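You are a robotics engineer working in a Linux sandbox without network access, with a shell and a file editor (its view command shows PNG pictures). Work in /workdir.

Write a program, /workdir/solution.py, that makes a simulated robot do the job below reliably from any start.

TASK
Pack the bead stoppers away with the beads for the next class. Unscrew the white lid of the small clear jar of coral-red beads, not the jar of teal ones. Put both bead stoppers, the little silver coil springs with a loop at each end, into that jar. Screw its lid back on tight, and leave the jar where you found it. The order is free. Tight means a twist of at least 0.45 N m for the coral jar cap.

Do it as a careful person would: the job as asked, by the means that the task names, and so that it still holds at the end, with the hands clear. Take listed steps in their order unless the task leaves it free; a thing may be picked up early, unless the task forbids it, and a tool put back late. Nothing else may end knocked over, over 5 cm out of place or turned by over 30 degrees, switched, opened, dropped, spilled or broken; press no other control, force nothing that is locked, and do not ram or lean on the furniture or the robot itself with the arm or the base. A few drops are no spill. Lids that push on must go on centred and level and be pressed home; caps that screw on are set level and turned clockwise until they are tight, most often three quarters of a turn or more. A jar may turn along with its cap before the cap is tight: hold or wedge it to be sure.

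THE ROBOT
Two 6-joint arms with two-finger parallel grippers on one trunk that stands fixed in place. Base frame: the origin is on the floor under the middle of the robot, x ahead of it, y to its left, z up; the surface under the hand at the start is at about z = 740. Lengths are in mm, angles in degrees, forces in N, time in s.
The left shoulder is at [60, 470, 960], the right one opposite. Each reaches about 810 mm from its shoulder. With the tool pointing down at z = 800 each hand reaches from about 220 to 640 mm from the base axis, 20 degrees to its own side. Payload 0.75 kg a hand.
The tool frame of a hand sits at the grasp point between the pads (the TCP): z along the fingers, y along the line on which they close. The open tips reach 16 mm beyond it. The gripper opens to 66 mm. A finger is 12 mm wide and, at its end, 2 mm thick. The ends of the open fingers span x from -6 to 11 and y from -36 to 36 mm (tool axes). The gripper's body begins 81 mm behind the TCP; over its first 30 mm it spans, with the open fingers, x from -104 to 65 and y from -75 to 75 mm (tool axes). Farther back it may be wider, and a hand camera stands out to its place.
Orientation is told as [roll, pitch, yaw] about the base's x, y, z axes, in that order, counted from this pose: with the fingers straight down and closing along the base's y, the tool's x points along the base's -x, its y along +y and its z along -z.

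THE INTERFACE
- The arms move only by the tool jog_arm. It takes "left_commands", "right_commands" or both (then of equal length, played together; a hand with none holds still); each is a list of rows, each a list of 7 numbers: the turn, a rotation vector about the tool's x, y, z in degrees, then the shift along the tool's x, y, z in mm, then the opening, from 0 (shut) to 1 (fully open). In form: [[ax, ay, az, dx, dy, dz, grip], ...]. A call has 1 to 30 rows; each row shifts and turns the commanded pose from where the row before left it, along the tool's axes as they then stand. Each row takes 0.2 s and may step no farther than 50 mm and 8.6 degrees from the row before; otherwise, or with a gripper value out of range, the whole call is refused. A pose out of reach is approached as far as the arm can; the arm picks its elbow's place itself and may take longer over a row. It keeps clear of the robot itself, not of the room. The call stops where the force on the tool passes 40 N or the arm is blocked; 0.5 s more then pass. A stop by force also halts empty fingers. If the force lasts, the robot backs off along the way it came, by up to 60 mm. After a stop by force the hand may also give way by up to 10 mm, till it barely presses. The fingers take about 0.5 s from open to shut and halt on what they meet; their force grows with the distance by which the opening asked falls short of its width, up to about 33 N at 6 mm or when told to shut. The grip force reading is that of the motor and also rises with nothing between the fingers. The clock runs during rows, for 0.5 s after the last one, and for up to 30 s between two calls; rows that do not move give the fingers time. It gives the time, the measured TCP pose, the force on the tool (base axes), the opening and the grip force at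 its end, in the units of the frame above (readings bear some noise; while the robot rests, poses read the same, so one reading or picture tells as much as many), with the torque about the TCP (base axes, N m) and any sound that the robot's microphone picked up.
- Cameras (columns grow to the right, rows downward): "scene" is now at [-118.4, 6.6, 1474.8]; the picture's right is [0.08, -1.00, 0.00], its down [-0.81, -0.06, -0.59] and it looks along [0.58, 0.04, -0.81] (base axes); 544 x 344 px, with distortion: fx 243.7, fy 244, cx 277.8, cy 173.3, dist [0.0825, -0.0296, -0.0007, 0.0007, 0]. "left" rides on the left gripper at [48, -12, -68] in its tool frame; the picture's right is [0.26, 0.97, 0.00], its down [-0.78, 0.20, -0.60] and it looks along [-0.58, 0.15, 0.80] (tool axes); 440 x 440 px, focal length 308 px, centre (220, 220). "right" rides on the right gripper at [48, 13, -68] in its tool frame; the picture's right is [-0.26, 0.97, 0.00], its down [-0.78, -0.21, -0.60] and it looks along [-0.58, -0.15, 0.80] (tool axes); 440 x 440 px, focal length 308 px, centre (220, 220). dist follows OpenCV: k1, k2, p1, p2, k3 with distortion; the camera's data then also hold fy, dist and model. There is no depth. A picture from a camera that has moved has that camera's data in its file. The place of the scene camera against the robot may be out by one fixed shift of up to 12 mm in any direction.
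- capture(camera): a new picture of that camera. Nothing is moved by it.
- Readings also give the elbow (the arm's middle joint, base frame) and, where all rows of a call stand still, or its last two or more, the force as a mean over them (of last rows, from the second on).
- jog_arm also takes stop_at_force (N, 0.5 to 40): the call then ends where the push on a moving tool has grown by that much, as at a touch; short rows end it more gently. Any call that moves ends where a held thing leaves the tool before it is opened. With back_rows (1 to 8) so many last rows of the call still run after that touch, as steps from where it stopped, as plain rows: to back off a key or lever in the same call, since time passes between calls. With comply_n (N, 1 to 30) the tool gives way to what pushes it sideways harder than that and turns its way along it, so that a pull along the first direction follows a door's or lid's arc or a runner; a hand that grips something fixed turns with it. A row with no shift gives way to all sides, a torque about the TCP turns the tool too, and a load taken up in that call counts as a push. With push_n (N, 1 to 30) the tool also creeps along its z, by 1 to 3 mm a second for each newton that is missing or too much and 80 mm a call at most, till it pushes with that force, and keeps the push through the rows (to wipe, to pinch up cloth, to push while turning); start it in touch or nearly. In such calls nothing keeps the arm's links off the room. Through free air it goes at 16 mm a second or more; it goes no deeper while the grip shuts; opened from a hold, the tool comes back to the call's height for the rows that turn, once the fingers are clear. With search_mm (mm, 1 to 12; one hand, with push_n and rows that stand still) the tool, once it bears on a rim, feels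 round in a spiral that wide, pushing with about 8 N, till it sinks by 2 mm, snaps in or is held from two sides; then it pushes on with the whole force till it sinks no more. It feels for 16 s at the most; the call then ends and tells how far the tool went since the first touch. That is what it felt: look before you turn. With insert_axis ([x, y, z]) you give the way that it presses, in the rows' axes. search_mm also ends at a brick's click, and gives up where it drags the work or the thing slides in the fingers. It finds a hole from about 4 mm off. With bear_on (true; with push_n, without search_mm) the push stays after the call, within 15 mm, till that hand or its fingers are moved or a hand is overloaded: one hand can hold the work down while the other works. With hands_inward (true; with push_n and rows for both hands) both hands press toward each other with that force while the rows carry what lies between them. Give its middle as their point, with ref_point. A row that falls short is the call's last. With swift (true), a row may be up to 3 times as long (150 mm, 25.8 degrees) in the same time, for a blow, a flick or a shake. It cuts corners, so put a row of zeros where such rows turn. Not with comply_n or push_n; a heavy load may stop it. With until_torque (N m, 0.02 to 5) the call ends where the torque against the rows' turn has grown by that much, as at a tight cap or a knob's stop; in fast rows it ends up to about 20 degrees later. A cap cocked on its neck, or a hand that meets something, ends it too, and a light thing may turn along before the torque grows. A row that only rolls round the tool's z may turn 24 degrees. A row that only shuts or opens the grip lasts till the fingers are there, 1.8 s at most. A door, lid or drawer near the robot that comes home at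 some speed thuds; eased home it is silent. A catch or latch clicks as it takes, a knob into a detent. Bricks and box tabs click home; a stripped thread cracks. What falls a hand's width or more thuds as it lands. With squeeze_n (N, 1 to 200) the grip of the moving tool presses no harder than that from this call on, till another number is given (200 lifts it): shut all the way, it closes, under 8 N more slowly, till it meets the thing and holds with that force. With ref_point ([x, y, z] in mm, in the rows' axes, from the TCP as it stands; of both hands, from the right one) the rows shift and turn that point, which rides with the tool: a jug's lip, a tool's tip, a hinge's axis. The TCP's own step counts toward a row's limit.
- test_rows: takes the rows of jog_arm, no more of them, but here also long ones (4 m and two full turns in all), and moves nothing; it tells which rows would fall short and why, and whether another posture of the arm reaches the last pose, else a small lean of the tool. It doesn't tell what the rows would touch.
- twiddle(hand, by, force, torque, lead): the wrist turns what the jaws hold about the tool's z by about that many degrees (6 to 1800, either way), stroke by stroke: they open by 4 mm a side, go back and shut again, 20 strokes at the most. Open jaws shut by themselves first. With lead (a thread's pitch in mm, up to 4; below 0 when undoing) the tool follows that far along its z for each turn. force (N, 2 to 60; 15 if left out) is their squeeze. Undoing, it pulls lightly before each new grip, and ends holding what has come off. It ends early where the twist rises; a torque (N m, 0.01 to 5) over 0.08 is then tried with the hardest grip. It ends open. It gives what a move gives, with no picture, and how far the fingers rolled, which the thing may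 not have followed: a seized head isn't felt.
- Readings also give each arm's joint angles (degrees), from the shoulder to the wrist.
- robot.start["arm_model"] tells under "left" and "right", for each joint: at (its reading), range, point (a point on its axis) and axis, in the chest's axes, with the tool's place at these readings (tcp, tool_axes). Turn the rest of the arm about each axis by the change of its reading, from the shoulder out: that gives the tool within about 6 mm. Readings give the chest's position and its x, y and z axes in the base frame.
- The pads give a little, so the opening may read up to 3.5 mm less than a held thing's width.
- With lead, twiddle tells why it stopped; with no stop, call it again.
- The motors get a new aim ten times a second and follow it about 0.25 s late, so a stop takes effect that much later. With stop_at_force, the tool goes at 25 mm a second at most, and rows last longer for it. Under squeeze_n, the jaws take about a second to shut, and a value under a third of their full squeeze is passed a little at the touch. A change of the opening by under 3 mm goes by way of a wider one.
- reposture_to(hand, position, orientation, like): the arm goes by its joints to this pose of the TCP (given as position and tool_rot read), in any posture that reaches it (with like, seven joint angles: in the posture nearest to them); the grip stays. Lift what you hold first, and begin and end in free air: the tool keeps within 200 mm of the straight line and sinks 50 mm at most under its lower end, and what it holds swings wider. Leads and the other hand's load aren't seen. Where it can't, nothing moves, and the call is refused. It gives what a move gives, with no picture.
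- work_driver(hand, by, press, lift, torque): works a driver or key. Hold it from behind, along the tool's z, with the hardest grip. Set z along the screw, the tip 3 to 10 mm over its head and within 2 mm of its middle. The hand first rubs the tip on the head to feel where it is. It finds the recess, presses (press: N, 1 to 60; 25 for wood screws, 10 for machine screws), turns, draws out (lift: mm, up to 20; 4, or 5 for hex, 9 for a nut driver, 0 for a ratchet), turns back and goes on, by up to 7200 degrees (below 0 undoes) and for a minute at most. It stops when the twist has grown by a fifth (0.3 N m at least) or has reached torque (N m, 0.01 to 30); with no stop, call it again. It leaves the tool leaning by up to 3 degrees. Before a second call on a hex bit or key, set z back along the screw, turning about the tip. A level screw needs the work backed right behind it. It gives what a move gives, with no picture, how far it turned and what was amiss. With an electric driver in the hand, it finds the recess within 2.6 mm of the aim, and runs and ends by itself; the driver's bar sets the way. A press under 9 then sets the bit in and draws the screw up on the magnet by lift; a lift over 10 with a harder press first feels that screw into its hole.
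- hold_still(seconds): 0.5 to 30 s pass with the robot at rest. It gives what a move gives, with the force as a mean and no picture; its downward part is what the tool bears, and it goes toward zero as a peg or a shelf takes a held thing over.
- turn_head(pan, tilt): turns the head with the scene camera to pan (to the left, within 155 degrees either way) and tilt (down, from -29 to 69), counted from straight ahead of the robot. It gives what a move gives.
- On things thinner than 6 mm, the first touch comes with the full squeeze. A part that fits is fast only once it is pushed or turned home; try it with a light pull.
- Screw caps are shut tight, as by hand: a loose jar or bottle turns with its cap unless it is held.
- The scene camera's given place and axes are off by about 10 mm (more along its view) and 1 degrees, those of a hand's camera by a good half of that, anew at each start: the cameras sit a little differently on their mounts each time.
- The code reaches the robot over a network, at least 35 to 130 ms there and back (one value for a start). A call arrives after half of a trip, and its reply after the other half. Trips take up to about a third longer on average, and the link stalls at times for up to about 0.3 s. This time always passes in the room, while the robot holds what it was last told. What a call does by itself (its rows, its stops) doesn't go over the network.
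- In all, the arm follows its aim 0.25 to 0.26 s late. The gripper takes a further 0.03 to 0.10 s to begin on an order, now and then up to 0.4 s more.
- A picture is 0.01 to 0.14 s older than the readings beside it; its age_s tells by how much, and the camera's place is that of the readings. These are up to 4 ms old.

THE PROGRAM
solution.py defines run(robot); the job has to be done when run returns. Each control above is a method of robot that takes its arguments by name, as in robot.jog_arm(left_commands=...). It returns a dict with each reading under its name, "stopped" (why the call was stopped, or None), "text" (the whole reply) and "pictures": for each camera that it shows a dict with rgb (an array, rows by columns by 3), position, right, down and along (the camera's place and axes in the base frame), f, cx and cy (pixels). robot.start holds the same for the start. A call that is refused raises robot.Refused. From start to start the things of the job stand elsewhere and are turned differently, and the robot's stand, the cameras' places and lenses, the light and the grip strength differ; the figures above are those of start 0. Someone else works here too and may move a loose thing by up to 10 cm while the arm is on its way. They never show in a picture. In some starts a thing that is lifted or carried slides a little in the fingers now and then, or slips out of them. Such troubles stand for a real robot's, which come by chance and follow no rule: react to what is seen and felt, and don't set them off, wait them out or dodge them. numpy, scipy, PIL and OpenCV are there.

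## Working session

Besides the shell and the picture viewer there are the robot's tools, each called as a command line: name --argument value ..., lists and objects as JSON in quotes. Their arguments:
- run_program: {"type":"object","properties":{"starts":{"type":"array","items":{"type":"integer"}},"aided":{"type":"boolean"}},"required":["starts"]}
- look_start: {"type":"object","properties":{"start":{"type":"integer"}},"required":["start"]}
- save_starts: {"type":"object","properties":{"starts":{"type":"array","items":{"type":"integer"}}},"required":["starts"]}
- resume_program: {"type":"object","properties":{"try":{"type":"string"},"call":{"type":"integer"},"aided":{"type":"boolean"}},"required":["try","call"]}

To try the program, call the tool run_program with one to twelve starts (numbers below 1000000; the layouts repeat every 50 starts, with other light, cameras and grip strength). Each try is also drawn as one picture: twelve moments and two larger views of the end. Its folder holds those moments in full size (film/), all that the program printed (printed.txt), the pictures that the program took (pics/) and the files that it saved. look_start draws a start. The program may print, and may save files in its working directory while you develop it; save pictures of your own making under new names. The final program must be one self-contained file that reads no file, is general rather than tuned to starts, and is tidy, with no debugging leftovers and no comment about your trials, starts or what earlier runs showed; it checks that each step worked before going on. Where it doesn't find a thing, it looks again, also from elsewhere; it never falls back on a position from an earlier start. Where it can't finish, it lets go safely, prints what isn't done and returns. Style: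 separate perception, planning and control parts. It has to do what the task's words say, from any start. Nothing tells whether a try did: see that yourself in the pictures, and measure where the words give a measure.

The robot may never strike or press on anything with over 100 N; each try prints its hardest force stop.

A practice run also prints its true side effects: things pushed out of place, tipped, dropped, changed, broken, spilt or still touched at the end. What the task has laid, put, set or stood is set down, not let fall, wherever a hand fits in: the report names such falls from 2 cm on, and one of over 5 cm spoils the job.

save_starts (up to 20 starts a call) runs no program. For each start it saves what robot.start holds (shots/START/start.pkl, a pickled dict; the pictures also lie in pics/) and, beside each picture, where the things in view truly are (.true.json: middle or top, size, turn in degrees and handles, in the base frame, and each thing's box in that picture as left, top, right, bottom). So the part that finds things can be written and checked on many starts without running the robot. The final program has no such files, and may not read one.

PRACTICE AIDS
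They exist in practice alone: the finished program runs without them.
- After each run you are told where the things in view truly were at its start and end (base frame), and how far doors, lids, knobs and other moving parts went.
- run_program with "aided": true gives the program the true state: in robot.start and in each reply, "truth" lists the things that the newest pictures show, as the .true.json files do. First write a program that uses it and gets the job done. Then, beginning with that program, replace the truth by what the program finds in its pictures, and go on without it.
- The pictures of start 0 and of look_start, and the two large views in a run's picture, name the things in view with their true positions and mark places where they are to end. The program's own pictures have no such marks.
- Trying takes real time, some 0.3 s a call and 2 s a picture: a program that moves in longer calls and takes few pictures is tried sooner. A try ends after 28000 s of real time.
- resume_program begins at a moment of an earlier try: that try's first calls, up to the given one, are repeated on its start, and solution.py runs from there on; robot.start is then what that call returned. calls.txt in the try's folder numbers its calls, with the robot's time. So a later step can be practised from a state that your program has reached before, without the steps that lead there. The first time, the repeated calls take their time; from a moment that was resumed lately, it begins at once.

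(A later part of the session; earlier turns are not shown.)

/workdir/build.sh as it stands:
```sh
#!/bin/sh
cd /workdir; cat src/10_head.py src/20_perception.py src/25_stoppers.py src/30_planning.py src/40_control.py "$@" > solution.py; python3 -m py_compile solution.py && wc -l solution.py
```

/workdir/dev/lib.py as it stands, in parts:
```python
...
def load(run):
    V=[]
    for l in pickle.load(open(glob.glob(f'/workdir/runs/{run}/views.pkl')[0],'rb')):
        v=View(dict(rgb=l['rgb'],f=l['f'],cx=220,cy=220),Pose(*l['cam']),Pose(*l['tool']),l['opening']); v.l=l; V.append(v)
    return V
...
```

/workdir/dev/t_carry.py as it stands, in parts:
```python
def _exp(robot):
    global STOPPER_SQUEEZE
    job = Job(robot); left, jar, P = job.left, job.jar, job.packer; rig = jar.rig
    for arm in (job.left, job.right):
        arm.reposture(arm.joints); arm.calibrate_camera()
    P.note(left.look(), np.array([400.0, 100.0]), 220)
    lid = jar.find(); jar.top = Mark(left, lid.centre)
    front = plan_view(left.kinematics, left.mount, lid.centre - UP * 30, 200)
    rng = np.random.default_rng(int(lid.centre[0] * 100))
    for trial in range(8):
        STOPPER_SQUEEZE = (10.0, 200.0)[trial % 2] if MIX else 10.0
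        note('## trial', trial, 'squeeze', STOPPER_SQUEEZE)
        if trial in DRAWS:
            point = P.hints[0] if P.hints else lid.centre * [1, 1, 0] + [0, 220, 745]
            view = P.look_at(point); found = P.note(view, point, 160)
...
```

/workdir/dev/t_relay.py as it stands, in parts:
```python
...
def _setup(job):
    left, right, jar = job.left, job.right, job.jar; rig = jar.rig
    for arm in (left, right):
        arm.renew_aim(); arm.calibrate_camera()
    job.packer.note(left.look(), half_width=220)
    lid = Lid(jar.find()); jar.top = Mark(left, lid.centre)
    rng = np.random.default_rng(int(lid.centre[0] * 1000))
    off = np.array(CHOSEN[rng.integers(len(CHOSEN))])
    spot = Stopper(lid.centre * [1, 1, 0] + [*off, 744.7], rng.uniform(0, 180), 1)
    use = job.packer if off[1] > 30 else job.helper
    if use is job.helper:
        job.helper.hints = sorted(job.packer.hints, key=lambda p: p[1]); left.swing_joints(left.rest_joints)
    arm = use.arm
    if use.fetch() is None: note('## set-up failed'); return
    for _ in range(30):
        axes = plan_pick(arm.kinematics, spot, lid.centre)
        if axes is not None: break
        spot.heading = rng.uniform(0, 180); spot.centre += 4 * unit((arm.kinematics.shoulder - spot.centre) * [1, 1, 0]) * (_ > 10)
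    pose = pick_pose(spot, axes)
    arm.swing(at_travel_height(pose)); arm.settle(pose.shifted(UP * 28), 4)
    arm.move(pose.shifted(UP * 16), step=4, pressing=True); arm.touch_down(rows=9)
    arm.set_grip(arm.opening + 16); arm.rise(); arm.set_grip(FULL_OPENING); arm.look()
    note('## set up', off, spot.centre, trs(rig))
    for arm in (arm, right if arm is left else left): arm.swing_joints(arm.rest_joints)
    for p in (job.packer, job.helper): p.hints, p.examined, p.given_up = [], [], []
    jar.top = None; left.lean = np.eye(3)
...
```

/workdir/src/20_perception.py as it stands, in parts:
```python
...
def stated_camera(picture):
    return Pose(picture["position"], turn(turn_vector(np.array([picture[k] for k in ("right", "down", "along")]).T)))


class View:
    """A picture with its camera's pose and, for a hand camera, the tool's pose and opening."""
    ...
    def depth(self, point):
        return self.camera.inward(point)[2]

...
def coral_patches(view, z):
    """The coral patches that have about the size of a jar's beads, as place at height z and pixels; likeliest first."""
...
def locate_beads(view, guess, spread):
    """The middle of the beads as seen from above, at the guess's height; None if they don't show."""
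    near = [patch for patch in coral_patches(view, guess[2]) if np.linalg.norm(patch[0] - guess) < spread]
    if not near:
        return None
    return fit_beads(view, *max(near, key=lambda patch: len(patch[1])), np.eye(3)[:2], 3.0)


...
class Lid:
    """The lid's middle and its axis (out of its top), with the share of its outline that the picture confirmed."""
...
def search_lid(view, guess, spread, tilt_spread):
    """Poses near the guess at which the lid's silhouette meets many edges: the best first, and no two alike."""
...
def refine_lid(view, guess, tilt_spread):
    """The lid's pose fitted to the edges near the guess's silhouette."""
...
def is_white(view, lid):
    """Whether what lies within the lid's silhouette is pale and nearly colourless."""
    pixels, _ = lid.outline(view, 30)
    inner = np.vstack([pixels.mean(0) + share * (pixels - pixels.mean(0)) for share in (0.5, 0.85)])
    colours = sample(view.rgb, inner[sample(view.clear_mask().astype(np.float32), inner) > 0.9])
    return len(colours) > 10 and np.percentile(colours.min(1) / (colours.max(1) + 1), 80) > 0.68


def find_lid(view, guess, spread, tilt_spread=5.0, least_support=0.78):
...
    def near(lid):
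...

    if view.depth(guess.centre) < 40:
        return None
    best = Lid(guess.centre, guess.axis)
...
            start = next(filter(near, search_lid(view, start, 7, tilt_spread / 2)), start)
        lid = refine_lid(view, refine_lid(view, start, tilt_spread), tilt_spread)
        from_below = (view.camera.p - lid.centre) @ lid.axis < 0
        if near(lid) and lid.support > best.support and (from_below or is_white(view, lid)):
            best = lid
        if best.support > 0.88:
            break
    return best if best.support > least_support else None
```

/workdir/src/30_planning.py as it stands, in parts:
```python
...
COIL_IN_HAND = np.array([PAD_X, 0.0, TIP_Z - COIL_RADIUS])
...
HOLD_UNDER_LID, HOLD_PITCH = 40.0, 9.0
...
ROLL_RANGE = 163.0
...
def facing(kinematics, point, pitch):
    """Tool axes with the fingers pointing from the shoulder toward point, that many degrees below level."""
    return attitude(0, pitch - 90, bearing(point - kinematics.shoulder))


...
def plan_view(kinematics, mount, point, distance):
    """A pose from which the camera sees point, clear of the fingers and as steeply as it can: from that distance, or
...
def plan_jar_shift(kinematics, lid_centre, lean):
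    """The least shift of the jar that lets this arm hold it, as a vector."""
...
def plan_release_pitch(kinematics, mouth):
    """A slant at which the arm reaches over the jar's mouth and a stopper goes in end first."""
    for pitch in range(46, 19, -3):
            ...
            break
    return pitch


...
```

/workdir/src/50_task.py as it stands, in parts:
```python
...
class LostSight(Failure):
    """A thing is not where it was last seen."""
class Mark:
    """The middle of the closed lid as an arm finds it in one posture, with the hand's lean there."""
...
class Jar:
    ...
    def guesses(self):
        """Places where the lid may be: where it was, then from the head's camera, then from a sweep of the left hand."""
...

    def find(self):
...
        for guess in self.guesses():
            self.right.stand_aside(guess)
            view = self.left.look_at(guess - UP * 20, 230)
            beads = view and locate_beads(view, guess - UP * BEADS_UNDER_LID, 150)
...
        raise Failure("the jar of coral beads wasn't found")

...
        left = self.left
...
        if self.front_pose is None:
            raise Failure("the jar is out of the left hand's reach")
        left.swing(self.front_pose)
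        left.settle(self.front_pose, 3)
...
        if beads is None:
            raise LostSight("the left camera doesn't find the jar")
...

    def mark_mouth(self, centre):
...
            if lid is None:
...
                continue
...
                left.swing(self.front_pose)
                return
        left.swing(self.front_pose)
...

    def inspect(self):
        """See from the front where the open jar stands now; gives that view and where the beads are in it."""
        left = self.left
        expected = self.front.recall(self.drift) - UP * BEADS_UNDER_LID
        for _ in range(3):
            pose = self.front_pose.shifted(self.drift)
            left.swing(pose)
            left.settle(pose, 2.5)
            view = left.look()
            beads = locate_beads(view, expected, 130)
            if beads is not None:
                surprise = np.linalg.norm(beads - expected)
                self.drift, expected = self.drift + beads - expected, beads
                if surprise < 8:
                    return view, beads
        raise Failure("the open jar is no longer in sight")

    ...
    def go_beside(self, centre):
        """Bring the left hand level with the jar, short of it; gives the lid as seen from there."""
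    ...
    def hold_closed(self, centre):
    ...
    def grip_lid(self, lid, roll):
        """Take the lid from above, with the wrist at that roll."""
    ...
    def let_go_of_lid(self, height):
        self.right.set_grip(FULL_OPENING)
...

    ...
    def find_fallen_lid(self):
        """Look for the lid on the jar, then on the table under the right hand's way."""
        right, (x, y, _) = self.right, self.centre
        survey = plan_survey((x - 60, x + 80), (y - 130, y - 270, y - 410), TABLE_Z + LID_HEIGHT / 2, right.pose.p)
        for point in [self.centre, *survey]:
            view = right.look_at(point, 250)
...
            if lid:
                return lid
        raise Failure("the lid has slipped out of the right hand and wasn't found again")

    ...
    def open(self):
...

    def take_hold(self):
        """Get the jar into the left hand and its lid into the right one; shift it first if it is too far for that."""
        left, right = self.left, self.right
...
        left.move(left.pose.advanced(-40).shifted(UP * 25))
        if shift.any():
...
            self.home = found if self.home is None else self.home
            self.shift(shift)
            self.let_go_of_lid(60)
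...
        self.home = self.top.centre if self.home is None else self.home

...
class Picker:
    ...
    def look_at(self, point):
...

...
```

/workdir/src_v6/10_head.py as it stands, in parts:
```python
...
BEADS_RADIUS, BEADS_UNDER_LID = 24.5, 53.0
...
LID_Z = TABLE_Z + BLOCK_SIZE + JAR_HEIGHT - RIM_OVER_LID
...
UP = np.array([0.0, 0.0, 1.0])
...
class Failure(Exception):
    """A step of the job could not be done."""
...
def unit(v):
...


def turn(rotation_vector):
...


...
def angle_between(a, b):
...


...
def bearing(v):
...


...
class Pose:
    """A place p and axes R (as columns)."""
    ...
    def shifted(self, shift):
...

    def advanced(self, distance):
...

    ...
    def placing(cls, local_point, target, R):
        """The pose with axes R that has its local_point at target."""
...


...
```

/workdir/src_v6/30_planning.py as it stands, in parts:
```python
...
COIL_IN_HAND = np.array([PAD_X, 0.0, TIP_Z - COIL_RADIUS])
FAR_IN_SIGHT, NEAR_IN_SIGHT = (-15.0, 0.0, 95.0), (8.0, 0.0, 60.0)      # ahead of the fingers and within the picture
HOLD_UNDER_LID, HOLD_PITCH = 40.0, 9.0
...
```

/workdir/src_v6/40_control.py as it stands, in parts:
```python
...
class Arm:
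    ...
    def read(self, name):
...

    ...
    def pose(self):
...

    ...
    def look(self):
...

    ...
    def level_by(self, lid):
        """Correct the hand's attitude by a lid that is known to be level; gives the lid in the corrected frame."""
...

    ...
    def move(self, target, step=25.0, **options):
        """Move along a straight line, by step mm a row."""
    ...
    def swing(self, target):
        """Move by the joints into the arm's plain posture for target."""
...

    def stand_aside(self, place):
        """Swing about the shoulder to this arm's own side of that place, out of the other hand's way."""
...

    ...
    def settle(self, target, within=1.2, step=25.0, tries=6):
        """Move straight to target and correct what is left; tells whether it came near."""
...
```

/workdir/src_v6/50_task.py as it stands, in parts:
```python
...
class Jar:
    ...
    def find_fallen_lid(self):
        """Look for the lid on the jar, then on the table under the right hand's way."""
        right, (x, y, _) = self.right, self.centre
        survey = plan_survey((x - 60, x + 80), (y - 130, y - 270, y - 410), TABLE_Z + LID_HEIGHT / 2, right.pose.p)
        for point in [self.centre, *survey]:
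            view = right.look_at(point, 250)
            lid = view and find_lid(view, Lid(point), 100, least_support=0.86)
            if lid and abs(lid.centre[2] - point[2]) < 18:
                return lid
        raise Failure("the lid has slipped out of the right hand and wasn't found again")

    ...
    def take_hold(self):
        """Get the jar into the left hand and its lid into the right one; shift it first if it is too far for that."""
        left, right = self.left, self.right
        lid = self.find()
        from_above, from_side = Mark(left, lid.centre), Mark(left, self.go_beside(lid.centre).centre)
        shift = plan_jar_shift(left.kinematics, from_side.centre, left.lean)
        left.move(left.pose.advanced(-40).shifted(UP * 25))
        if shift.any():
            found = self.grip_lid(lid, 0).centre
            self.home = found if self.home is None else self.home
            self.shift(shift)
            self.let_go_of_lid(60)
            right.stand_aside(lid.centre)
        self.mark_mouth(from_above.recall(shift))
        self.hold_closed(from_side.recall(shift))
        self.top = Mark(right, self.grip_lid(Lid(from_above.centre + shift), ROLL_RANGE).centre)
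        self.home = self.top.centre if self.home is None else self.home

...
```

```bash
cd /workdir; python3 - <<'E'
p='src/20_perception.py'; s=open(p).read()
old=s[s.index("def find_lid("):]
new='''def find_lid(view, guess, spread, tilt_spread=5.0, least_support=0.78):
    """The white lid near the guess, or None. spread is one length, or three: away from the camera, sideways and up."""
    def near(lid):
        off = (lid.centre - guess.centre) @ turn(UP * bearing(guess.centre - view.camera.p))
        return np.all(np.abs(off) < 1.5 * np.array(spread) + 3) and angle_between(lid.axis, guess.axis) < 2 * tilt_spread + 3

    if view.depth(guess.centre) < 40:
        return None
    best = Lid(guess.centre, guess.axis)
    for start in list(filter(near, search_lid(view, guess, np.max(spread), tilt_spread)))[:8]:
        if np.max(spread) > 15:
            start = next(filter(near, search_lid(view, start, 7, tilt_spread / 2)), start)
        lid = refine_lid(view, refine_lid(view, start, tilt_spread), tilt_spread)
        from_below = (view.camera.p - lid.centre) @ lid.axis < 0
        if near(lid) and lid.support > best.support and (from_below or is_white(view, lid)):
            best = lid
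        if best.support > 0.88:
            break
    return best if best.support > least_support else None
'''
s=s.replace(old,new); open(p,'w').write(s)

p='src/30_planning.py'; s=open(p).read()
s=s.replace("FAR_IN_SIGHT, NEAR_IN_SIGHT = (-15.0, 0.0, 95.0), (8.0, 0.0, 60.0)      # ahead of the fingers and within the picture",
"IN_SIGHT = ((8, 0, 60), (19, 0, 60), (-8, 0, 72))       # places ahead of the fingers and within the picture")
open(p,'w').write(s)

p='src/50_task.py'; s=open(p).read()
old=s[s.index("    def find(self):"):s.index("    def inspect(self):")]
new='''    def find(self):
        """Find coral beads under a white lid with the left camera; gives roughly the lid's middle."""
        for guess in self.guesses():
            self.right.stand_aside(guess)
            view = self.left.look_at(guess - UP * 20, 230)
            beads = view and locate_beads(view, guess - UP * BEADS_UNDER_LID, 150)
            if beads is not None and is_white(view, Lid(beads + UP * BEADS_UNDER_LID)):
                return beads + UP * BEADS_UNDER_LID
        raise Failure("the jar of coral beads wasn't found")

    def mark_front(self, guess):
        """Note where the jar is for the stand-off from which the left camera will watch it."""
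        left = self.left
        self.front_pose = plan_view(left.kinematics, left.mount, guess - UP * 30, 200)
        if self.front_pose is None:
            raise Failure("the jar is out of the left hand's reach")
        left.swing(self.front_pose)
        left.settle(self.front_pose, 3)
        beads = locate_beads(left.look(), guess - UP * BEADS_UNDER_LID, 60)
        if beads is None:
            raise LostSight("the left camera doesn't find the jar")
        self.front, self.drift = Mark(left, beads + UP * BEADS_UNDER_LID), np.zeros(3)

    def mark_mouth(self, centre):
        """While the lid is on and easy to see, note where the jar is for the posture that will fill it. Where the lid
        doesn't stand out from what lies behind it, look from higher or lower."""
        left, places = self.left, list(IN_SIGHT)
        self.release_pitch = plan_release_pitch(left.kinematics, centre)
        for _ in range(7):
            left.swing(Pose.placing(places[0], centre, left.lean @ facing(left.kinematics, centre, self.release_pitch)))
            lid = find_lid(left.look(), Lid(centre), (6, 30, 2.5), tilt_spread=2)
            if lid is None:
                places.append(places.pop(0))
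                continue
            expected, centre = centre, left.level_by(lid).centre
            if np.linalg.norm(centre - expected) < 5:
                self.mouth = Mark(left, centre)
                left.swing(self.front_pose)
                return
        left.swing(self.front_pose)
        raise LostSight("the left camera gets no clear view of the lid")

'''
s=s.replace(old,new)
old=s[s.index("        lid = self.find()\n"):s.index("        self.home = self.top.centre if")]
new='''        from_afar = self.find()
        from_side = self.go_beside(from_afar).centre
        shift = plan_jar_shift(left.kinematics, from_side, left.lean)
        left.move(left.pose.advanced(-40).shifted(UP * 25))
        if shift.any():
            found = self.grip_lid(Lid(from_afar), 0).centre
            self.home = found if self.home is None else self.home
            self.shift(shift)
            self.let_go_of_lid(60)
            right.stand_aside(from_afar)
        self.mark_front(from_afar + shift)
        self.mark_mouth(from_side + shift)
        self.hold_closed(from_side + shift)
        self.top = Mark(right, self.grip_lid(Lid(from_afar + shift), ROLL_RANGE).centre)
'''
s=s.replace(old,new)
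s=s.replace("""            lid = view and find_lid(view, Lid(point), 100, least_support=0.86)
            if lid and abs(lid.centre[2] - point[2]) < 18:""","""            lid = view and find_lid(view, Lid(point), (100, 100, 10), least_support=0.86)
            if lid:""")
open(p,'w').write(s)
p='dev/t_relay.py'; s=open(p).read()
s=s.replace("lid = jar.find(); jar.top","lid = Lid(jar.find()); jar.top"); open(p,'w').write(s)
E
cd dev; sed -i 's/find_lid(w,g,25,2,7,least_support=0.6)/find_lid(w,g,(6,30,2.5),2,least_support=0.6)/; s/rng.uniform(-8,8)/rng.uniform(-7,7)/' t_over.py; time python3 t_over.py
```

```text
near 108 {'ok': 103, 'none': 5} 0.64s
far 144 {'ok': 139, 'none': 5} 0.49s
('far', 'none') 021_start54 14 1.0 None None 19
('far', 'none') 021_start54 14 1.27 None None 19
('far', 'none') 021_start54 14 1.52 0.64 [-5.9, -4.7, 5.2] 19
('near', 'none') 025_start66 9 1.32 0.76 [-0.1, 0.1, -0.9] 9
('near', 'none') 025_start74 6 1.36 0.73 [-0.0, 0.1, 1.0] 21
('near', 'none') 025_start74 6 1.64 0.7 [-0.5, 1.6, 1.7] 21
('far', 'none') 031_start104 5 1.14 0.65 [-2.1, 4.0, 4.3] 20
('far', 'none') 031_start104 5 1.37 0.66 [-3.7, 5.7, 5.2] 20
('near', 'none') 031_start104 6 1.17 None None 24
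('near', 'none') 031_start89 6 1.25 0.77 [0.1, -0.3, 0.3] 20
real	1m17.590s
user	2m13.571s
sys	0m7.126s
```

```bash
cd /workdir/dev; cat > t_lidall.py <<'E'
from lib import *
import multiprocessing as mp, collections
cv2.setNumThreads(1)
S=[s for k,s in enumerate(pickle.load(open('lidset2.pkl','rb'))) if s[2]!='see_lid left' and (k%2==0 or s[2]=='find left')]
def one(k):
    r,i,kind,l,c,a,s=S[k]; rng=np.random.default_rng(k)
    v=View(dict(rgb=l['rgb'],f=l['f'],cx=220,cy=220),Pose(*l['cam']),Pose(*l['tool']),l['opening'])
    if kind=='find left':
        b=locate_beads(v,c-UP*53,150); return (kind,'ok' if b is not None and is_white(v,Lid(b+UP*53)) else 'none',r,i)
    if kind=='open':
        f=find_lid(v,Lid(c),(100,100,10),least_support=0.86); return (kind,('FALSE' if f else 'ok')+(' white' if is_white(v,Lid(c)) else ''),r,i,f and f.support)
    sp,ts,ls={'lid_over_seat left side':(12,3,.68),'lid_in_hand right':(12,10,.78)}.get(kind,(25,5,.78) if v.depth(c)>125 else (8,5,.78))
    g=Lid(c+unit(rng.normal(size=3))*sp*rng.uniform(.3,1),turn(rng.normal(size=3)*(2.5 if ts>3 else 1))@a)
    f=find_lid(v,g,sp,ts,ls)
    return (kind,'none' if f is None else 'ok' if np.linalg.norm(f.centre-c)<1+0.015*v.depth(c) else 'FALSE',r,i,s,f and round(float(f.support),2),f and np.round(f.centre-c,1).tolist())
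R=mp.Pool(2).map(one,range(len(S)))
for k in sorted({r[0] for r in R}): print(k,dict(collections.Counter(r[1] for r in R if r[0]==k)))
for r in R:
    if r[1][:2]!='ok': print(r)
E
time python3 t_lidall.py
```

```text
find left {'ok': 76}
lid_in_hand right {'ok': 63}
lid_over_seat left side {'ok': 157, 'FALSE': 1}
open {'ok': 16, 'ok white': 64}
see_lid left side {'ok': 153}
see_lid right {'ok': 175}
('lid_over_seat left side', 'FALSE', '021_start57', 43, 0.79, 0.81, [-2.3, 3.0, -0.9])
real	5m24.134s
user	10m7.033s
sys	0m17.009s
```

```bash
cd /workdir/dev; cat > t_scene.py <<'E'
from lib import *
from PIL import Image
import os,collections
n=0; bad=[]; err=[]
for d in sorted(glob.glob('/workdir/runs/0[123]*_start*')):
    if not os.path.exists(d+'/views.pkl') or not os.path.exists(d+'/pics/000_scene.json'): continue
    L=pickle.load(open(d+'/views.pkl','rb'))
    t=[t for l in L[:3] for t in (l['truth'] or []) if t['name']=='coral bead jar']
    if not t: continue
    tc=np.array(t[0]['centre'])
    for f in sorted(glob.glob(d+'/pics/*_scene.json'))[1:2]:
        p=json.load(open(f)); p['rgb']=np.array(Image.open(f[:-4]+'png').convert('RGB'))
        v=View(p,stated_camera(p)); P=[x[0] for x in coral_patches(v,LID_Z-53)]
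        P=[x for x in P if np.linalg.norm(x-[60,470,960])<850 and np.linalg.norm(x-[60,-470,960])<700]
        n+=1
        if not P or np.linalg.norm((P[0]-tc)[:2])>50 or len(P)>1: bad.append((d[-12:],[(x-tc)[:2].round().tolist() for x in P]))
        else: err.append((P[0]-tc)[:2])
print(n,len(bad),np.percentile(err,[0,50,100],axis=0)); [print(b) for b in bad]
E
python3 t_scene.py; cd ..; ./build.sh src/50_task.py dev/dbg.py dev/trace.py
```

```text
116 1 [[-35.5 -26.9]
 [ -4.8  -0.1]
 [ 23.4  39.3]]
('/026_start66', [[-24.0, 6.0], [48.0, 200.0]])
1875 solution.py
```

run_program --starts '[83,87,88,51,105,106,107,108]' --aided true

```text
start 83: the program ran to its end; ended at 353 s after 222 calls; force stops 0; side effects: none; picture: runs/032_start83/film.png
truly, at the start (base frame, mm): coral bead jar middle [450.0, -200.0, 836.0], turned -90.0 degrees; spring bead stopper middle [356.0, 129.0, 745.0], turned -10.0 degrees; spring bead stopper middle [524.0, 48.0, 745.0], turned 39.0 degrees; coral jar cap middle [450.0, -200.0, 869.0], turned -90.0 degrees; acrylic block middle [450.0, -200.0, 770.0], turned -90.0 degrees; silver band ring middle [600.0, 0.0, 742.0], turned -90.0 degrees
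truly, at the end (base frame, mm): coral bead jar middle [450.0, -201.0, 836.0], turned -86.0 degrees; spring bead stopper middle [449.0, -206.0, 839.0], turned -73.0 degrees; spring bead stopper middle [457.0, -195.0, 841.0], turned -54.0 degrees; coral jar cap middle [450.0, -201.0, 869.0], turned -16.0 degrees; acrylic block middle [450.0, -200.0, 770.0], turned -90.0 degrees; silver signet ring middle [600.0, -40.0, 744.0], turned -90.0 degrees; oval resin pendant middle [630.0, -220.0, 742.0], turned -90.0 degrees; round resin pendant middle [630.0, -160.0, 742.0], turned -90.0 degrees; silver band ring middle [600.0, 0.0, 742.0], turned -90.0 degrees; tool drawer middle [504.0, 42.0, 637.0], slid to 0.0 (shut 0.0, open 340.0); silver bangle middle [670.0, -20.0, 743.0], turned -90.0 degrees; repair dish middle [640.0, 110.0, 752.0], turned -90.0 degrees; hand mirror middle [685.0, -365.0, 746.0], turned 0.0 degrees; cleaner start key middle [764.0, 44.0, 783.0], slid to -0.0 (shut 0.0, open 2.0); lamp timer key middle [860.0, -210.0, 826.0], slid to -0.0 (shut 0.0, open 2.0); packing drawer middle [504.0, -487.0, 637.0], slid to 0.0 (shut 0.0, open 340.0)
truly, parts that move: tool drawer slides from 0 (shut) to 340 (open) mm: 0 at the start, 0 to 0 on the way, 0 at the end; cleaner start key slides from 0 (shut) to 2 (open) mm: -0 at the start, -0 to -0 on the way, -0 at the end; packing drawer slides from 0 (shut) to 340 (open) mm: 0 at the start, 0 to 0 on the way, 0 at the end; lamp timer key slides from 0 (shut) to 2 (open) mm: -0 at the start, -0 to -0 on the way, -0 at the end; lamp tray slides from 0 (shut) to 100 (open) mm: 0 at the start, 0 to 0 on the way, 0 at the end; bead scale tare button slides from 0 (shut) to 2 (open) mm: -0 at the start, -0 to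 -0 on the way, -0 at the end
Both stoppers are in the jar and its lid is tight.

start 87: the program ran to its end; ended at 300 s after 173 calls; force stops 0; side effects: none; picture: runs/032_start87/film.png
truly, at the start (base frame, mm): coral bead jar middle [450.0, -150.0, 836.0], turned -90.0 degrees; spring bead stopper middle [451.0, 30.0, 745.0], turned -173.0 degrees; spring bead stopper middle [537.0, 106.0, 745.0], turned 83.0 degrees; coral jar cap middle [450.0, -150.0, 869.0], turned -90.0 degrees; acrylic block middle [450.0, -150.0, 770.0], turned -90.0 degrees; oval resin pendant middle [630.0, -170.0, 742.0], turned -90.0 degrees; round resin pendant middle [630.0, -110.0, 742.0], turned -90.0 degrees; silver signet ring middle [600.0, 10.0, 744.0], turned -90.0 degrees
truly, at the end (base frame, mm): coral bead jar middle [452.0, -146.0, 836.0], turned -84.0 degrees; spring bead stopper middle [441.0, -140.0, 838.0], turned -1.0 degrees; spring bead stopper middle [461.0, -146.0, 847.0], turned 173.0 degrees; coral jar cap middle [452.0, -146.0, 869.0], turned -28.0 degrees; acrylic block middle [450.0, -150.0, 770.0], turned -90.0 degrees; oval resin pendant middle [630.0, -170.0, 742.0], turned -90.0 degrees; round resin pendant middle [630.0, -110.0, 742.0], turned -90.0 degrees; tool drawer middle [504.0, 92.0, 637.0], slid to 0.0 (shut 0.0, open 340.0); silver bangle middle [670.0, 30.0, 743.0], turned -90.0 degrees; repair dish middle [640.0, 160.0, 752.0], turned -90.0 degrees; hand mirror middle [685.0, -315.0, 746.0], turned 0.0 degrees; bead dish middle [615.0, 310.0, 757.0], turned -90.0 degrees; packing drawer middle [504.0, -437.0, 637.0], slid to 0.0 (shut 0.0, open 340.0)
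truly, parts that move: packing drawer slides from 0 (shut) to 340 (open) mm: 0 at the start, 0 to 0 on the way, 0 at the end; tool drawer slides from 0 (shut) to 340 (open) mm: 0 at the start, 0 to 0 on the way, 0 at the end; bead scale tare button slides from 0 (shut) to 2 (open) mm: -0 at the start, -0 to -0 on the way, -0 at the end; lamp timer key slides from 0 (shut) to 2 (open) mm: -0 at the start, -0 to -0 on the way, -0 at the end; lamp tray slides from 0 (shut) to 100 (open) mm: 0 at the start, 0 to 0 on the way, 0 at the end; cleaner start key slides from 0 (shut) to 2 (open) mm: -0 at the start, -0 to -0 on the way, -0 at the end; turntable plate turns from 0 (shut) to 360 (open) degrees: -0 at the start, -0 to -0 on the way, -0 at the end; turntable key slides from 0 (shut) to 2 (open) mm: -0 at the start, -0 to -0 on the way, -0 at the end
Both stoppers are in the jar and its lid is tight.

start 88: the program ran to its end; ended at 344 s after 214 calls; force stops 0; side effects: none; picture: runs/032_start88/film.png
truly, at the start (base frame, mm): coral bead jar middle [450.0, -200.0, 836.0], turned -90.0 degrees; spring bead stopper middle [431.0, 85.0, 745.0], turned 102.0 degrees; spring bead stopper middle [484.0, 43.0, 745.0], turned -132.0 degrees; coral jar cap middle [450.0, -200.0, 869.0], turned -90.0 degrees; acrylic block middle [450.0, -200.0, 770.0], turned -90.0 degrees; oval resin pendant middle [630.0, -220.0, 742.0], turned -90.0 degrees; round resin pendant middle [630.0, -160.0, 742.0], turned -90.0 degrees; silver band ring middle [600.0, 0.0, 742.0], turned -90.0 degrees; silver signet ring middle [600.0, -40.0, 744.0], turned -90.0 degrees; hand mirror middle [685.0, -365.0, 746.0], turned 0.0 degrees
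truly, at the end (base frame, mm): coral bead jar middle [451.0, -200.0, 836.0], turned -85.0 degrees; spring bead stopper middle [460.0, -190.0, 838.0], turned 146.0 degrees; spring bead stopper middle [451.0, -207.0, 839.0], turned -55.0 degrees; coral jar cap middle [451.0, -200.0, 869.0], turned -20.0 degrees; acrylic block middle [450.0, -200.0, 770.0], turned -90.0 degrees; silver signet ring middle [600.0, -40.0, 744.0], turned -90.0 degrees; oval resin pendant middle [630.0, -220.0, 742.0], turned -90.0 degrees; round resin pendant middle [630.0, -160.0, 742.0], turned -90.0 degrees; silver band ring middle [600.0, 0.0, 742.0], turned -90.0 degrees; tool drawer middle [504.0, 42.0, 637.0], slid to 0.0 (shut 0.0, open 340.0); silver bangle middle [670.0, -20.0, 743.0], turned -90.0 degrees; repair dish middle [640.0, 110.0, 752.0], turned -90.0 degrees; hand mirror middle [685.0, -365.0, 746.0], turned 0.0 degrees; cleaner start key middle [764.0, 44.0, 783.0], slid to -0.0 (shut 0.0, open 2.0); lamp timer key middle [860.0, -210.0, 826.0], slid to -0.0 (shut 0.0, open 2.0); packing drawer middle [504.0, -487.0, 637.0], slid to 0.0 (shut 0.0, open 340.0)
truly, parts that move: packing drawer slides from 0 (shut) to 340 (open) mm: 0 at the start, 0 to 0 on the way, 0 at the end; tool drawer slides from 0 (shut) to 340 (open) mm: 0 at the start, 0 to 0 on the way, 0 at the end; cleaner start key slides from 0 (shut) to 2 (open) mm: -0 at the start, -0 to -0 on the way, -0 at the end; lamp timer key slides from 0 (shut) to 2 (open) mm: -0 at the start, -0 to -0 on the way, -0 at the end; lamp tray slides from 0 (shut) to 100 (open) mm: 0 at the start, 0 to 0 on the way, 0 at the end; bead scale tare button slides from 0 (shut) to 2 (open) mm: -0 at the start, -0 to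 -0 on the way, -0 at the end; turntable key slides from 0 (shut) to 2 (open) mm: -0 at the start, -0 to -0 on the way, -0 at the end
Both stoppers are in the jar and its lid is tight.

start 51: the program ran to its end; ended at 309 s after 190 calls; force stops 0; side effects: none; picture: runs/032_start51/film.png
truly, at the start (base frame, mm): coral bead jar middle [350.0, -200.0, 836.0], turned -90.0 degrees; spring bead stopper middle [369.0, 124.0, 745.0], turned 14.0 degrees; spring bead stopper middle [443.0, 79.0, 745.0], turned 34.0 degrees; coral jar cap middle [350.0, -200.0, 869.0], turned -90.0 degrees; acrylic block middle [350.0, -200.0, 770.0], turned -90.0 degrees; oval resin pendant middle [530.0, -220.0, 742.0], turned -90.0 degrees; round resin pendant middle [530.0, -160.0, 742.0], turned -90.0 degrees; silver band ring middle [500.0, 0.0, 742.0], turned -90.0 degrees; silver signet ring middle [500.0, -40.0, 744.0], turned -90.0 degrees; repair dish middle [540.0, 110.0, 752.0], turned -90.0 degrees; bead dish middle [515.0, 260.0, 757.0], turned -90.0 degrees; silver bangle middle [570.0, -20.0, 743.0], turned -90.0 degrees; hand mirror middle [585.0, -365.0, 746.0], turned 0.0 degrees
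truly, at the end (base frame, mm): coral bead jar middle [353.0, -199.0, 836.0], turned -90.0 degrees; spring bead stopper middle [358.0, -196.0, 840.0], turned -46.0 degrees; spring bead stopper middle [350.0, -204.0, 834.0], turned -67.0 degrees; coral jar cap middle [353.0, -199.0, 869.0], turned -20.0 degrees; acrylic block middle [350.0, -200.0, 770.0], turned -90.0 degrees; oval resin pendant middle [530.0, -220.0, 742.0], turned -90.0 degrees; round resin pendant middle [530.0, -160.0, 742.0], turned -90.0 degrees; silver bangle middle [570.0, -20.0, 743.0], turned -90.0 degrees; repair dish middle [540.0, 110.0, 752.0], turned -90.0 degrees; hand mirror middle [585.0, -365.0, 746.0], turned 0.0 degrees; bead dish middle [515.0, 260.0, 757.0], turned -90.0 degrees
truly, parts that move: turntable key slides from 0 (shut) to 2 (open) mm: -0 at the start, -0 to -0 on the way, -0 at the end; cleaner start key slides from 0 (shut) to 2 (open) mm: -0 at the start, -0 to -0 on the way, -0 at the end; lamp timer key slides from 0 (shut) to 2 (open) mm: -0 at the start, -0 to -0 on the way, -0 at the end; bead scale tare button slides from 0 (shut) to 2 (open) mm: -0 at the start, -0 to -0 on the way, -0 at the end; lamp tray slides from 0 (shut) to 100 (open) mm: 0 at the start, 0 to 0 on the way, 0 at the end; turntable plate turns from 0 (shut) to 360 (open) degrees: -0 at the start, -0 to -0 on the way, -0 at the end; cleaner lid turns from 0 (shut) to 100 (open) degrees: -0 at the start, -0 to -0 on the way, -0 at the end
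Both stoppers are in the jar and its lid is tight.

start 105: the program ran to its end; ended at 252 s after 158 calls; force stops 0; side effects: none; picture: runs/032_start105/film.png
truly, at the start (base frame, mm): coral bead jar middle [350.0, -150.0, 836.0], turned -90.0 degrees; spring bead stopper middle [286.0, 129.0, 745.0], turned -122.0 degrees; spring bead stopper middle [423.0, 85.0, 745.0], turned -12.0 degrees; coral jar cap middle [350.0, -150.0, 869.0], turned -90.0 degrees; acrylic block middle [350.0, -150.0, 770.0], turned -90.0 degrees; silver band ring middle [500.0, 50.0, 742.0], turned -90.0 degrees; oval resin pendant middle [530.0, -170.0, 742.0], turned -90.0 degrees; silver signet ring middle [500.0, 10.0, 744.0], turned -90.0 degrees; round resin pendant middle [530.0, -110.0, 742.0], turned -90.0 degrees; repair dish middle [540.0, 160.0, 752.0], turned -90.0 degrees; silver bangle middle [570.0, 30.0, 743.0], turned -90.0 degrees
truly, at the end (base frame, mm): coral bead jar middle [347.0, -151.0, 836.0], turned -89.0 degrees; spring bead stopper middle [359.0, -143.0, 834.0], turned -54.0 degrees; spring bead stopper middle [344.0, -155.0, 835.0], turned -67.0 degrees; coral jar cap middle [347.0, -151.0, 869.0], turned -24.0 degrees; acrylic block middle [350.0, -150.0, 770.0], turned -90.0 degrees; round resin pendant middle [530.0, -110.0, 742.0], turned -90.0 degrees; oval resin pendant middle [530.0, -170.0, 742.0], turned -90.0 degrees; silver bangle middle [570.0, 30.0, 743.0], turned -90.0 degrees; repair dish middle [540.0, 160.0, 752.0], turned -90.0 degrees; hand mirror middle [585.0, -315.0, 746.0], turned 0.0 degrees; bead dish middle [515.0, 310.0, 757.0], turned -90.0 degrees
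truly, parts that move: turntable key slides from 0 (shut) to 2 (open) mm: -0 at the start, -0 to -0 on the way, -0 at the end; lamp timer key slides from 0 (shut) to 2 (open) mm: -0 at the start, -0 to -0 on the way, -0 at the end; bead scale tare button slides from 0 (shut) to 2 (open) mm: -0 at the start, -0 to -0 on the way, -0 at the end; lamp tray slides from 0 (shut) to 100 (open) mm: 0 at the start, 0 to 0 on the way, 0 at the end; cleaner start key slides from 0 (shut) to 2 (open) mm: -0 at the start, -0 to -0 on the way, -0 at the end; turntable plate turns from 0 (shut) to 360 (open) degrees: -0 at the start, -0 to -0 on the way, -0 at the end
Both stoppers are in the jar and its lid is tight.

start 106: the program ran to its end; ended at 281 s after 168 calls; force stops 0; side effects: none; picture: runs/032_start106/film.png
truly, at the start (base frame, mm): coral bead jar middle [400.0, -200.0, 836.0], turned -90.0 degrees; spring bead stopper middle [305.0, -9.0, 745.0], turned 21.0 degrees; spring bead stopper middle [416.0, 97.0, 745.0], turned 84.0 degrees; coral jar cap middle [400.0, -200.0, 869.0], turned -90.0 degrees; acrylic block middle [400.0, -200.0, 770.0], turned -90.0 degrees; silver band ring middle [550.0, 0.0, 742.0], turned -90.0 degrees; silver signet ring middle [550.0, -40.0, 744.0], turned -90.0 degrees; repair dish middle [590.0, 110.0, 752.0], turned -90.0 degrees
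truly, at the end (base frame, mm): coral bead jar middle [401.0, -199.0, 836.0], turned -90.0 degrees; spring bead stopper middle [391.0, -206.0, 835.0], turned -76.0 degrees; spring bead stopper middle [401.0, -203.0, 834.0], turned 97.0 degrees; coral jar cap middle [401.0, -199.0, 869.0], turned -20.0 degrees; acrylic block middle [400.0, -200.0, 770.0], turned -90.0 degrees; oval resin pendant middle [580.0, -220.0, 742.0], turned -90.0 degrees; round resin pendant middle [580.0, -160.0, 742.0], turned -90.0 degrees; tool drawer middle [454.0, 42.0, 637.0], slid to 0.0 (shut 0.0, open 340.0); silver bangle middle [620.0, -20.0, 743.0], turned -90.0 degrees; repair dish middle [590.0, 110.0, 752.0], turned -90.0 degrees; hand mirror middle [635.0, -365.0, 746.0], turned 0.0 degrees; bead dish middle [565.0, 260.0, 757.0], turned -90.0 degrees; packing drawer middle [454.0, -487.0, 637.0], slid to 0.0 (shut 0.0, open 340.0)
truly, parts that move: tool drawer slides from 0 (shut) to 340 (open) mm: 0 at the start, 0 to 0 on the way, 0 at the end; cleaner start key slides from 0 (shut) to 2 (open) mm: -0 at the start, -0 to -0 on the way, -0 at the end; packing drawer slides from 0 (shut) to 340 (open) mm: 0 at the start, 0 to 0 on the way, 0 at the end; lamp timer key slides from 0 (shut) to 2 (open) mm: -0 at the start, -0 to -0 on the way, -0 at the end; lamp tray slides from 0 (shut) to 100 (open) mm: 0 at the start, 0 to 0 on the way, 0 at the end; bead scale tare button slides from 0 (shut) to 2 (open) mm: -0 at the start, -0 to -0 on the way, -0 at the end; turntable key slides from 0 (shut) to 2 (open) mm: -0 at the start, -0 to -0 on the way, -0 at the end; turntable plate turns from 0 (shut) to 360 (open) degrees: -0 at the start, -0 to -0 on the way, -0 at the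 end
Both stoppers are in the jar and its lid is tight.

start 107: the program ran to its end; ended at 277 s after 167 calls; force stops 0; side effects: none; picture: runs/032_start107/film.png
truly, at the start (base frame, mm): coral bead jar middle [350.0, -100.0, 836.0], turned -90.0 degrees; spring bead stopper middle [342.0, 193.0, 745.0], turned -175.0 degrees; spring bead stopper middle [407.0, 224.0, 745.0], turned -70.0 degrees; coral jar cap middle [350.0, -100.0, 869.0], turned -90.0 degrees; acrylic block middle [350.0, -100.0, 770.0], turned -90.0 degrees; silver band ring middle [500.0, 100.0, 742.0], turned -90.0 degrees; silver signet ring middle [500.0, 60.0, 744.0], turned -90.0 degrees; repair dish middle [540.0, 210.0, 752.0], turned -90.0 degrees; round resin pendant middle [530.0, -60.0, 742.0], turned -90.0 degrees; oval resin pendant middle [530.0, -120.0, 742.0], turned -90.0 degrees; bead dish middle [515.0, 360.0, 757.0], turned -90.0 degrees; silver bangle middle [570.0, 80.0, 743.0], turned -90.0 degrees; teal jar cap middle [600.0, 400.0, 809.0], turned -90.0 degrees; cleaner start key middle [664.0, 144.0, 783.0], slid to -0.0 (shut 0.0, open 2.0)
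truly, at the end (base frame, mm): coral bead jar middle [351.0, -101.0, 836.0], turned -90.0 degrees; spring bead stopper middle [351.0, -104.0, 834.0], turned 101.0 degrees; spring bead stopper middle [341.0, -103.0, 839.0], turned -15.0 degrees; coral jar cap middle [351.0, -101.0, 869.0], turned -19.0 degrees; acrylic block middle [350.0, -100.0, 770.0], turned -90.0 degrees; round resin pendant middle [530.0, -60.0, 742.0], turned -90.0 degrees; oval resin pendant middle [530.0, -120.0, 742.0], turned -90.0 degrees; silver bangle middle [570.0, 80.0, 743.0], turned -90.0 degrees; repair dish middle [540.0, 210.0, 752.0], turned -90.0 degrees; hand mirror middle [585.0, -265.0, 746.0], turned 0.0 degrees; bead dish middle [515.0, 360.0, 757.0], turned -90.0 degrees
truly, parts that move: cleaner start key slides from 0 (shut) to 2 (open) mm: -0 at the start, -0 to -0 on the way, -0 at the end; bead scale tare button slides from 0 (shut) to 2 (open) mm: -0 at the start, -0 to -0 on the way, -0 at the end; turntable key slides from 0 (shut) to 2 (open) mm: -0 at the start, -0 to -0 on the way, -0 at the end; lamp timer key slides from 0 (shut) to 2 (open) mm: -0 at the start, -0 to -0 on the way, -0 at the end; 10 dollar key slides from 0 (shut) to 2 (open) mm: -0 at the start, -0 to -0 on the way, -0 at the end; 25 dollar key slides from 0 (shut) to 2 (open) mm: -0 at the start, -0 to -0 on the way, -0 at the end; turntable plate turns from 0 (shut) to 360 (open) degrees: -0 at the start, -0 to -0 on the way, -0 at the end; lamp tray slides from 0 (shut) to 100 (open) mm: 0 at the start, 0 to 0 on the way, 0 at the end
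Both stoppers are in the jar and its lid is tight.

start 108: the program ran to its end; ended at 378 s after 224 calls; force stops 0; side effects: none; picture: runs/032_start108/film.png
truly, at the start (base frame, mm): coral bead jar middle [450.0, -200.0, 836.0], turned -90.0 degrees; spring bead stopper middle [368.0, 5.0, 745.0], turned -147.0 degrees; spring bead stopper middle [539.0, 114.0, 745.0], turned -126.0 degrees; coral jar cap middle [450.0, -200.0, 869.0], turned -90.0 degrees; acrylic block middle [450.0, -200.0, 770.0], turned -90.0 degrees; silver band ring middle [600.0, 0.0, 742.0], turned -90.0 degrees
truly, at the end (base frame, mm): coral bead jar middle [451.0, -200.0, 836.0], turned -87.0 degrees; spring bead stopper middle [459.0, -208.0, 842.0], turned -172.0 degrees; spring bead stopper middle [444.0, -197.0, 835.0], turned 159.0 degrees; coral jar cap middle [451.0, -200.0, 869.0], turned -25.0 degrees; acrylic block middle [450.0, -200.0, 770.0], turned -90.0 degrees; silver signet ring middle [600.0, -40.0, 744.0], turned -90.0 degrees; oval resin pendant middle [630.0, -220.0, 742.0], turned -90.0 degrees; round resin pendant middle [630.0, -160.0, 742.0], turned -90.0 degrees; silver band ring middle [600.0, 0.0, 742.0], turned -90.0 degrees; tool drawer middle [504.0, 42.0, 637.0], slid to 0.0 (shut 0.0, open 340.0); silver bangle middle [670.0, -20.0, 743.0], turned -90.0 degrees; repair dish middle [640.0, 110.0, 752.0], turned -90.0 degrees; hand mirror middle [685.0, -365.0, 746.0], turned 0.0 degrees; cleaner start key middle [764.0, 44.0, 783.0], slid to -0.0 (shut 0.0, open 2.0); lamp timer key middle [860.0, -210.0, 826.0], slid to -0.0 (shut 0.0, open 2.0); packing drawer middle [504.0, -487.0, 637.0], slid to 0.0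 (shut 0.0, open 340.0)
truly, parts that move: tool drawer slides from 0 (shut) to 340 (open) mm: 0 at the start, 0 to 0 on the way, 0 at the end; cleaner start key slides from 0 (shut) to 2 (open) mm: -0 at the start, -0 to -0 on the way, -0 at the end; packing drawer slides from 0 (shut) to 340 (open) mm: 0 at the start, 0 to 0 on the way, 0 at the end; lamp timer key slides from 0 (shut) to 2 (open) mm: -0 at the start, -0 to -0 on the way, -0 at the end; lamp tray slides from 0 (shut) to 100 (open) mm: 0 at the start, 0 to 0 on the way, 0 at the end; turntable key slides from 0 (shut) to 2 (open) mm: -0 at the start, -0 to -0 on the way, -0 at the end; bead scale tare button slides from 0 (shut) to 2 (open) mm: -0 at the start, -0 to -0 on the way, -0 at the end
Both stoppers are in the jar and its lid is tight.
```

```bash
cd /workdir; dev/ev.sh 032 160 | grep -v tighten; ./build.sh src/50_task.py; awk 'length>120{print FILENAME":"FNR": "$0}' src/*.py; python3 - <<'E'
import ast,re,collections
s=open('/workdir/solution.py').read(); t=ast.parse(s)
names=collections.Counter(re.findall(r'[A-Za-z_]\w*',s))
for n in ast.walk(t):
    if isinstance(n,(ast.FunctionDef,ast.ClassDef)) and names[n.name]<2: print('unused',n.name)
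    if isinstance(n,ast.Name) and isinstance(n.ctx,ast.Store) and names[n.id]<2: print('unused',n.id)
    if isinstance(n,ast.Attribute) and isinstance(n.ctx,ast.Store) and names[n.attr]<2: print('unused',n.attr)
for f in ast.walk(t):
    if isinstance(f,ast.FunctionDef):
        st={n.id for n in ast.walk(f) if isinstance(n,ast.Name) and isinstance(n.ctx,ast.Store)}|{a.arg for a in f.args.args}
        ld={n.id for n in ast.walk(f) if isinstance(n,ast.Name) and isinstance(n.ctx,ast.Load)}
        if st-ld-{'_','self','cls'}: print(f.name,st-ld)
E
```

```text
== 032_start105
   !! right 239.7 right hand out of reach, approached as far as the arm can F[4.9, 5.8, 2.2] T[-0.2, 0.26, -0.02] q[47.8 20.7 97.1  0.1 61.6 96.5]
metal 12 209 339
== 032_start106
metal 81 187 326
== 032_start107
metal 55 260 499
== 032_start108
64 shift  v6  
   ## left opening 52.5 -> 51.9 at 128.0 pos [434.8, -175.0, 833.4]
   ## right opening 58.3 -> 57.6 at 162.8 pos [528.9, -415.0, 913.9]
   l settle<1.3 n6 miss[ 1.1 -2.9  6.1] q[65.7 56.4] FAILED
370 shift  v43  
metal 130 332 493
== 032_start51
metal 142 373 654
== 032_start83
48 shift  v6  
   ## left opening 52.7 -> 52.0 at 103.6 pos [430.7, -182.7, 844.0]
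   r settle<0.9 n6 miss[0.4 1.7 1.4] q[26.7 84.9] FAILED
346 shift  v44  
metal 336 461 666
== 032_start87
   ## left opening 53.2 -> 52.4 at 73.9 pos [443.4, -144.5, 832.6]
240 lid_lies_at False v35  
metal 18 149 190
== 032_start88
49 shift  v6  
336 shift  v43  
metal 242 334 380
1788 solution.py
src/10_head.py:170:         return min(found, key=lambda q: abs(q[3]) + 20 * np.linalg.norm(self.forward(q).p - target.p) + 500 * (q[2] < 12))
src/10_head.py:173:         """Joint angles on the way from start to goal, where the tool's height and distance from the waist change evenly."""
src/20_perception.py:262:     """For each of count directions, how clearly an edge crosses it at each pixel; a low mark where that can't be seen."""
src/20_perception.py:266:     slopes = [np.linalg.norm(c * across + s * down, axis=2) for c, s, _ in ring(1.0, 2 * count)[:count].astype(np.float32)]
src/20_perception.py:290:         if all(np.linalg.norm(view.camera.R.T @ (lid.centre - other.centre) / [3, 3, 0.05 * depth]) > 1 for other in distinct):
src/20_perception.py:335:         return np.all(np.abs(off) < 1.5 * np.array(spread) + 3) and angle_between(lid.axis, guess.axis) < 2 * tilt_spread + 3
src/25_stoppers.py:35:         wire = np.outer(end * LOOP_ALONG + LOOP_RADII[0] * c, [1, 0]) + np.outer(LOOP_ACROSS + LOOP_RADII[1] * s, loop_way)
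src/25_stoppers.py:91:     rough = max(found, key=lambda stopper: stopper.score * (2 - min(abs(wrapped(stopper.heading - guess.heading, 180)), 30) / 30))
src/30_planning.py:12: PICK_OPENING, WIDE_OPENING = 25.0, 48.0         # for a stopper that lies along the fingers, and for one that lies anyhow
src/30_planning.py:112:     """That far short of pose: a little above it and then back along the fingers, so that the camera keeps it in view."""
src/30_planning.py:142:             if centre[0] + shift[0] > min(centre[0], jar[0] - 90) and all(clearance(pose, hand, jar) > 8 for pose in way):
src/50_task.py:62:         self.front_pose = self.release_pitch = None                 # the left hand's stand-off, and its slant at the mouth
src/50_task.py:76:         """Places where the lid may be: where it was, then from the head's camera, then from a sweep of the left hand."""
src/50_task.py:345:         """Turn the wrist back to its end and lift the lid. If that wasn't enough, go on, but with a light twist only."""
src/50_task.py:540:             load = Pose(np.r_[arm.pose.p[:2], pick_pose(stopper, axes).p[2]], arm.pose.R).inward(stopper_points(stopper))
unused run
unused __matmul__
```

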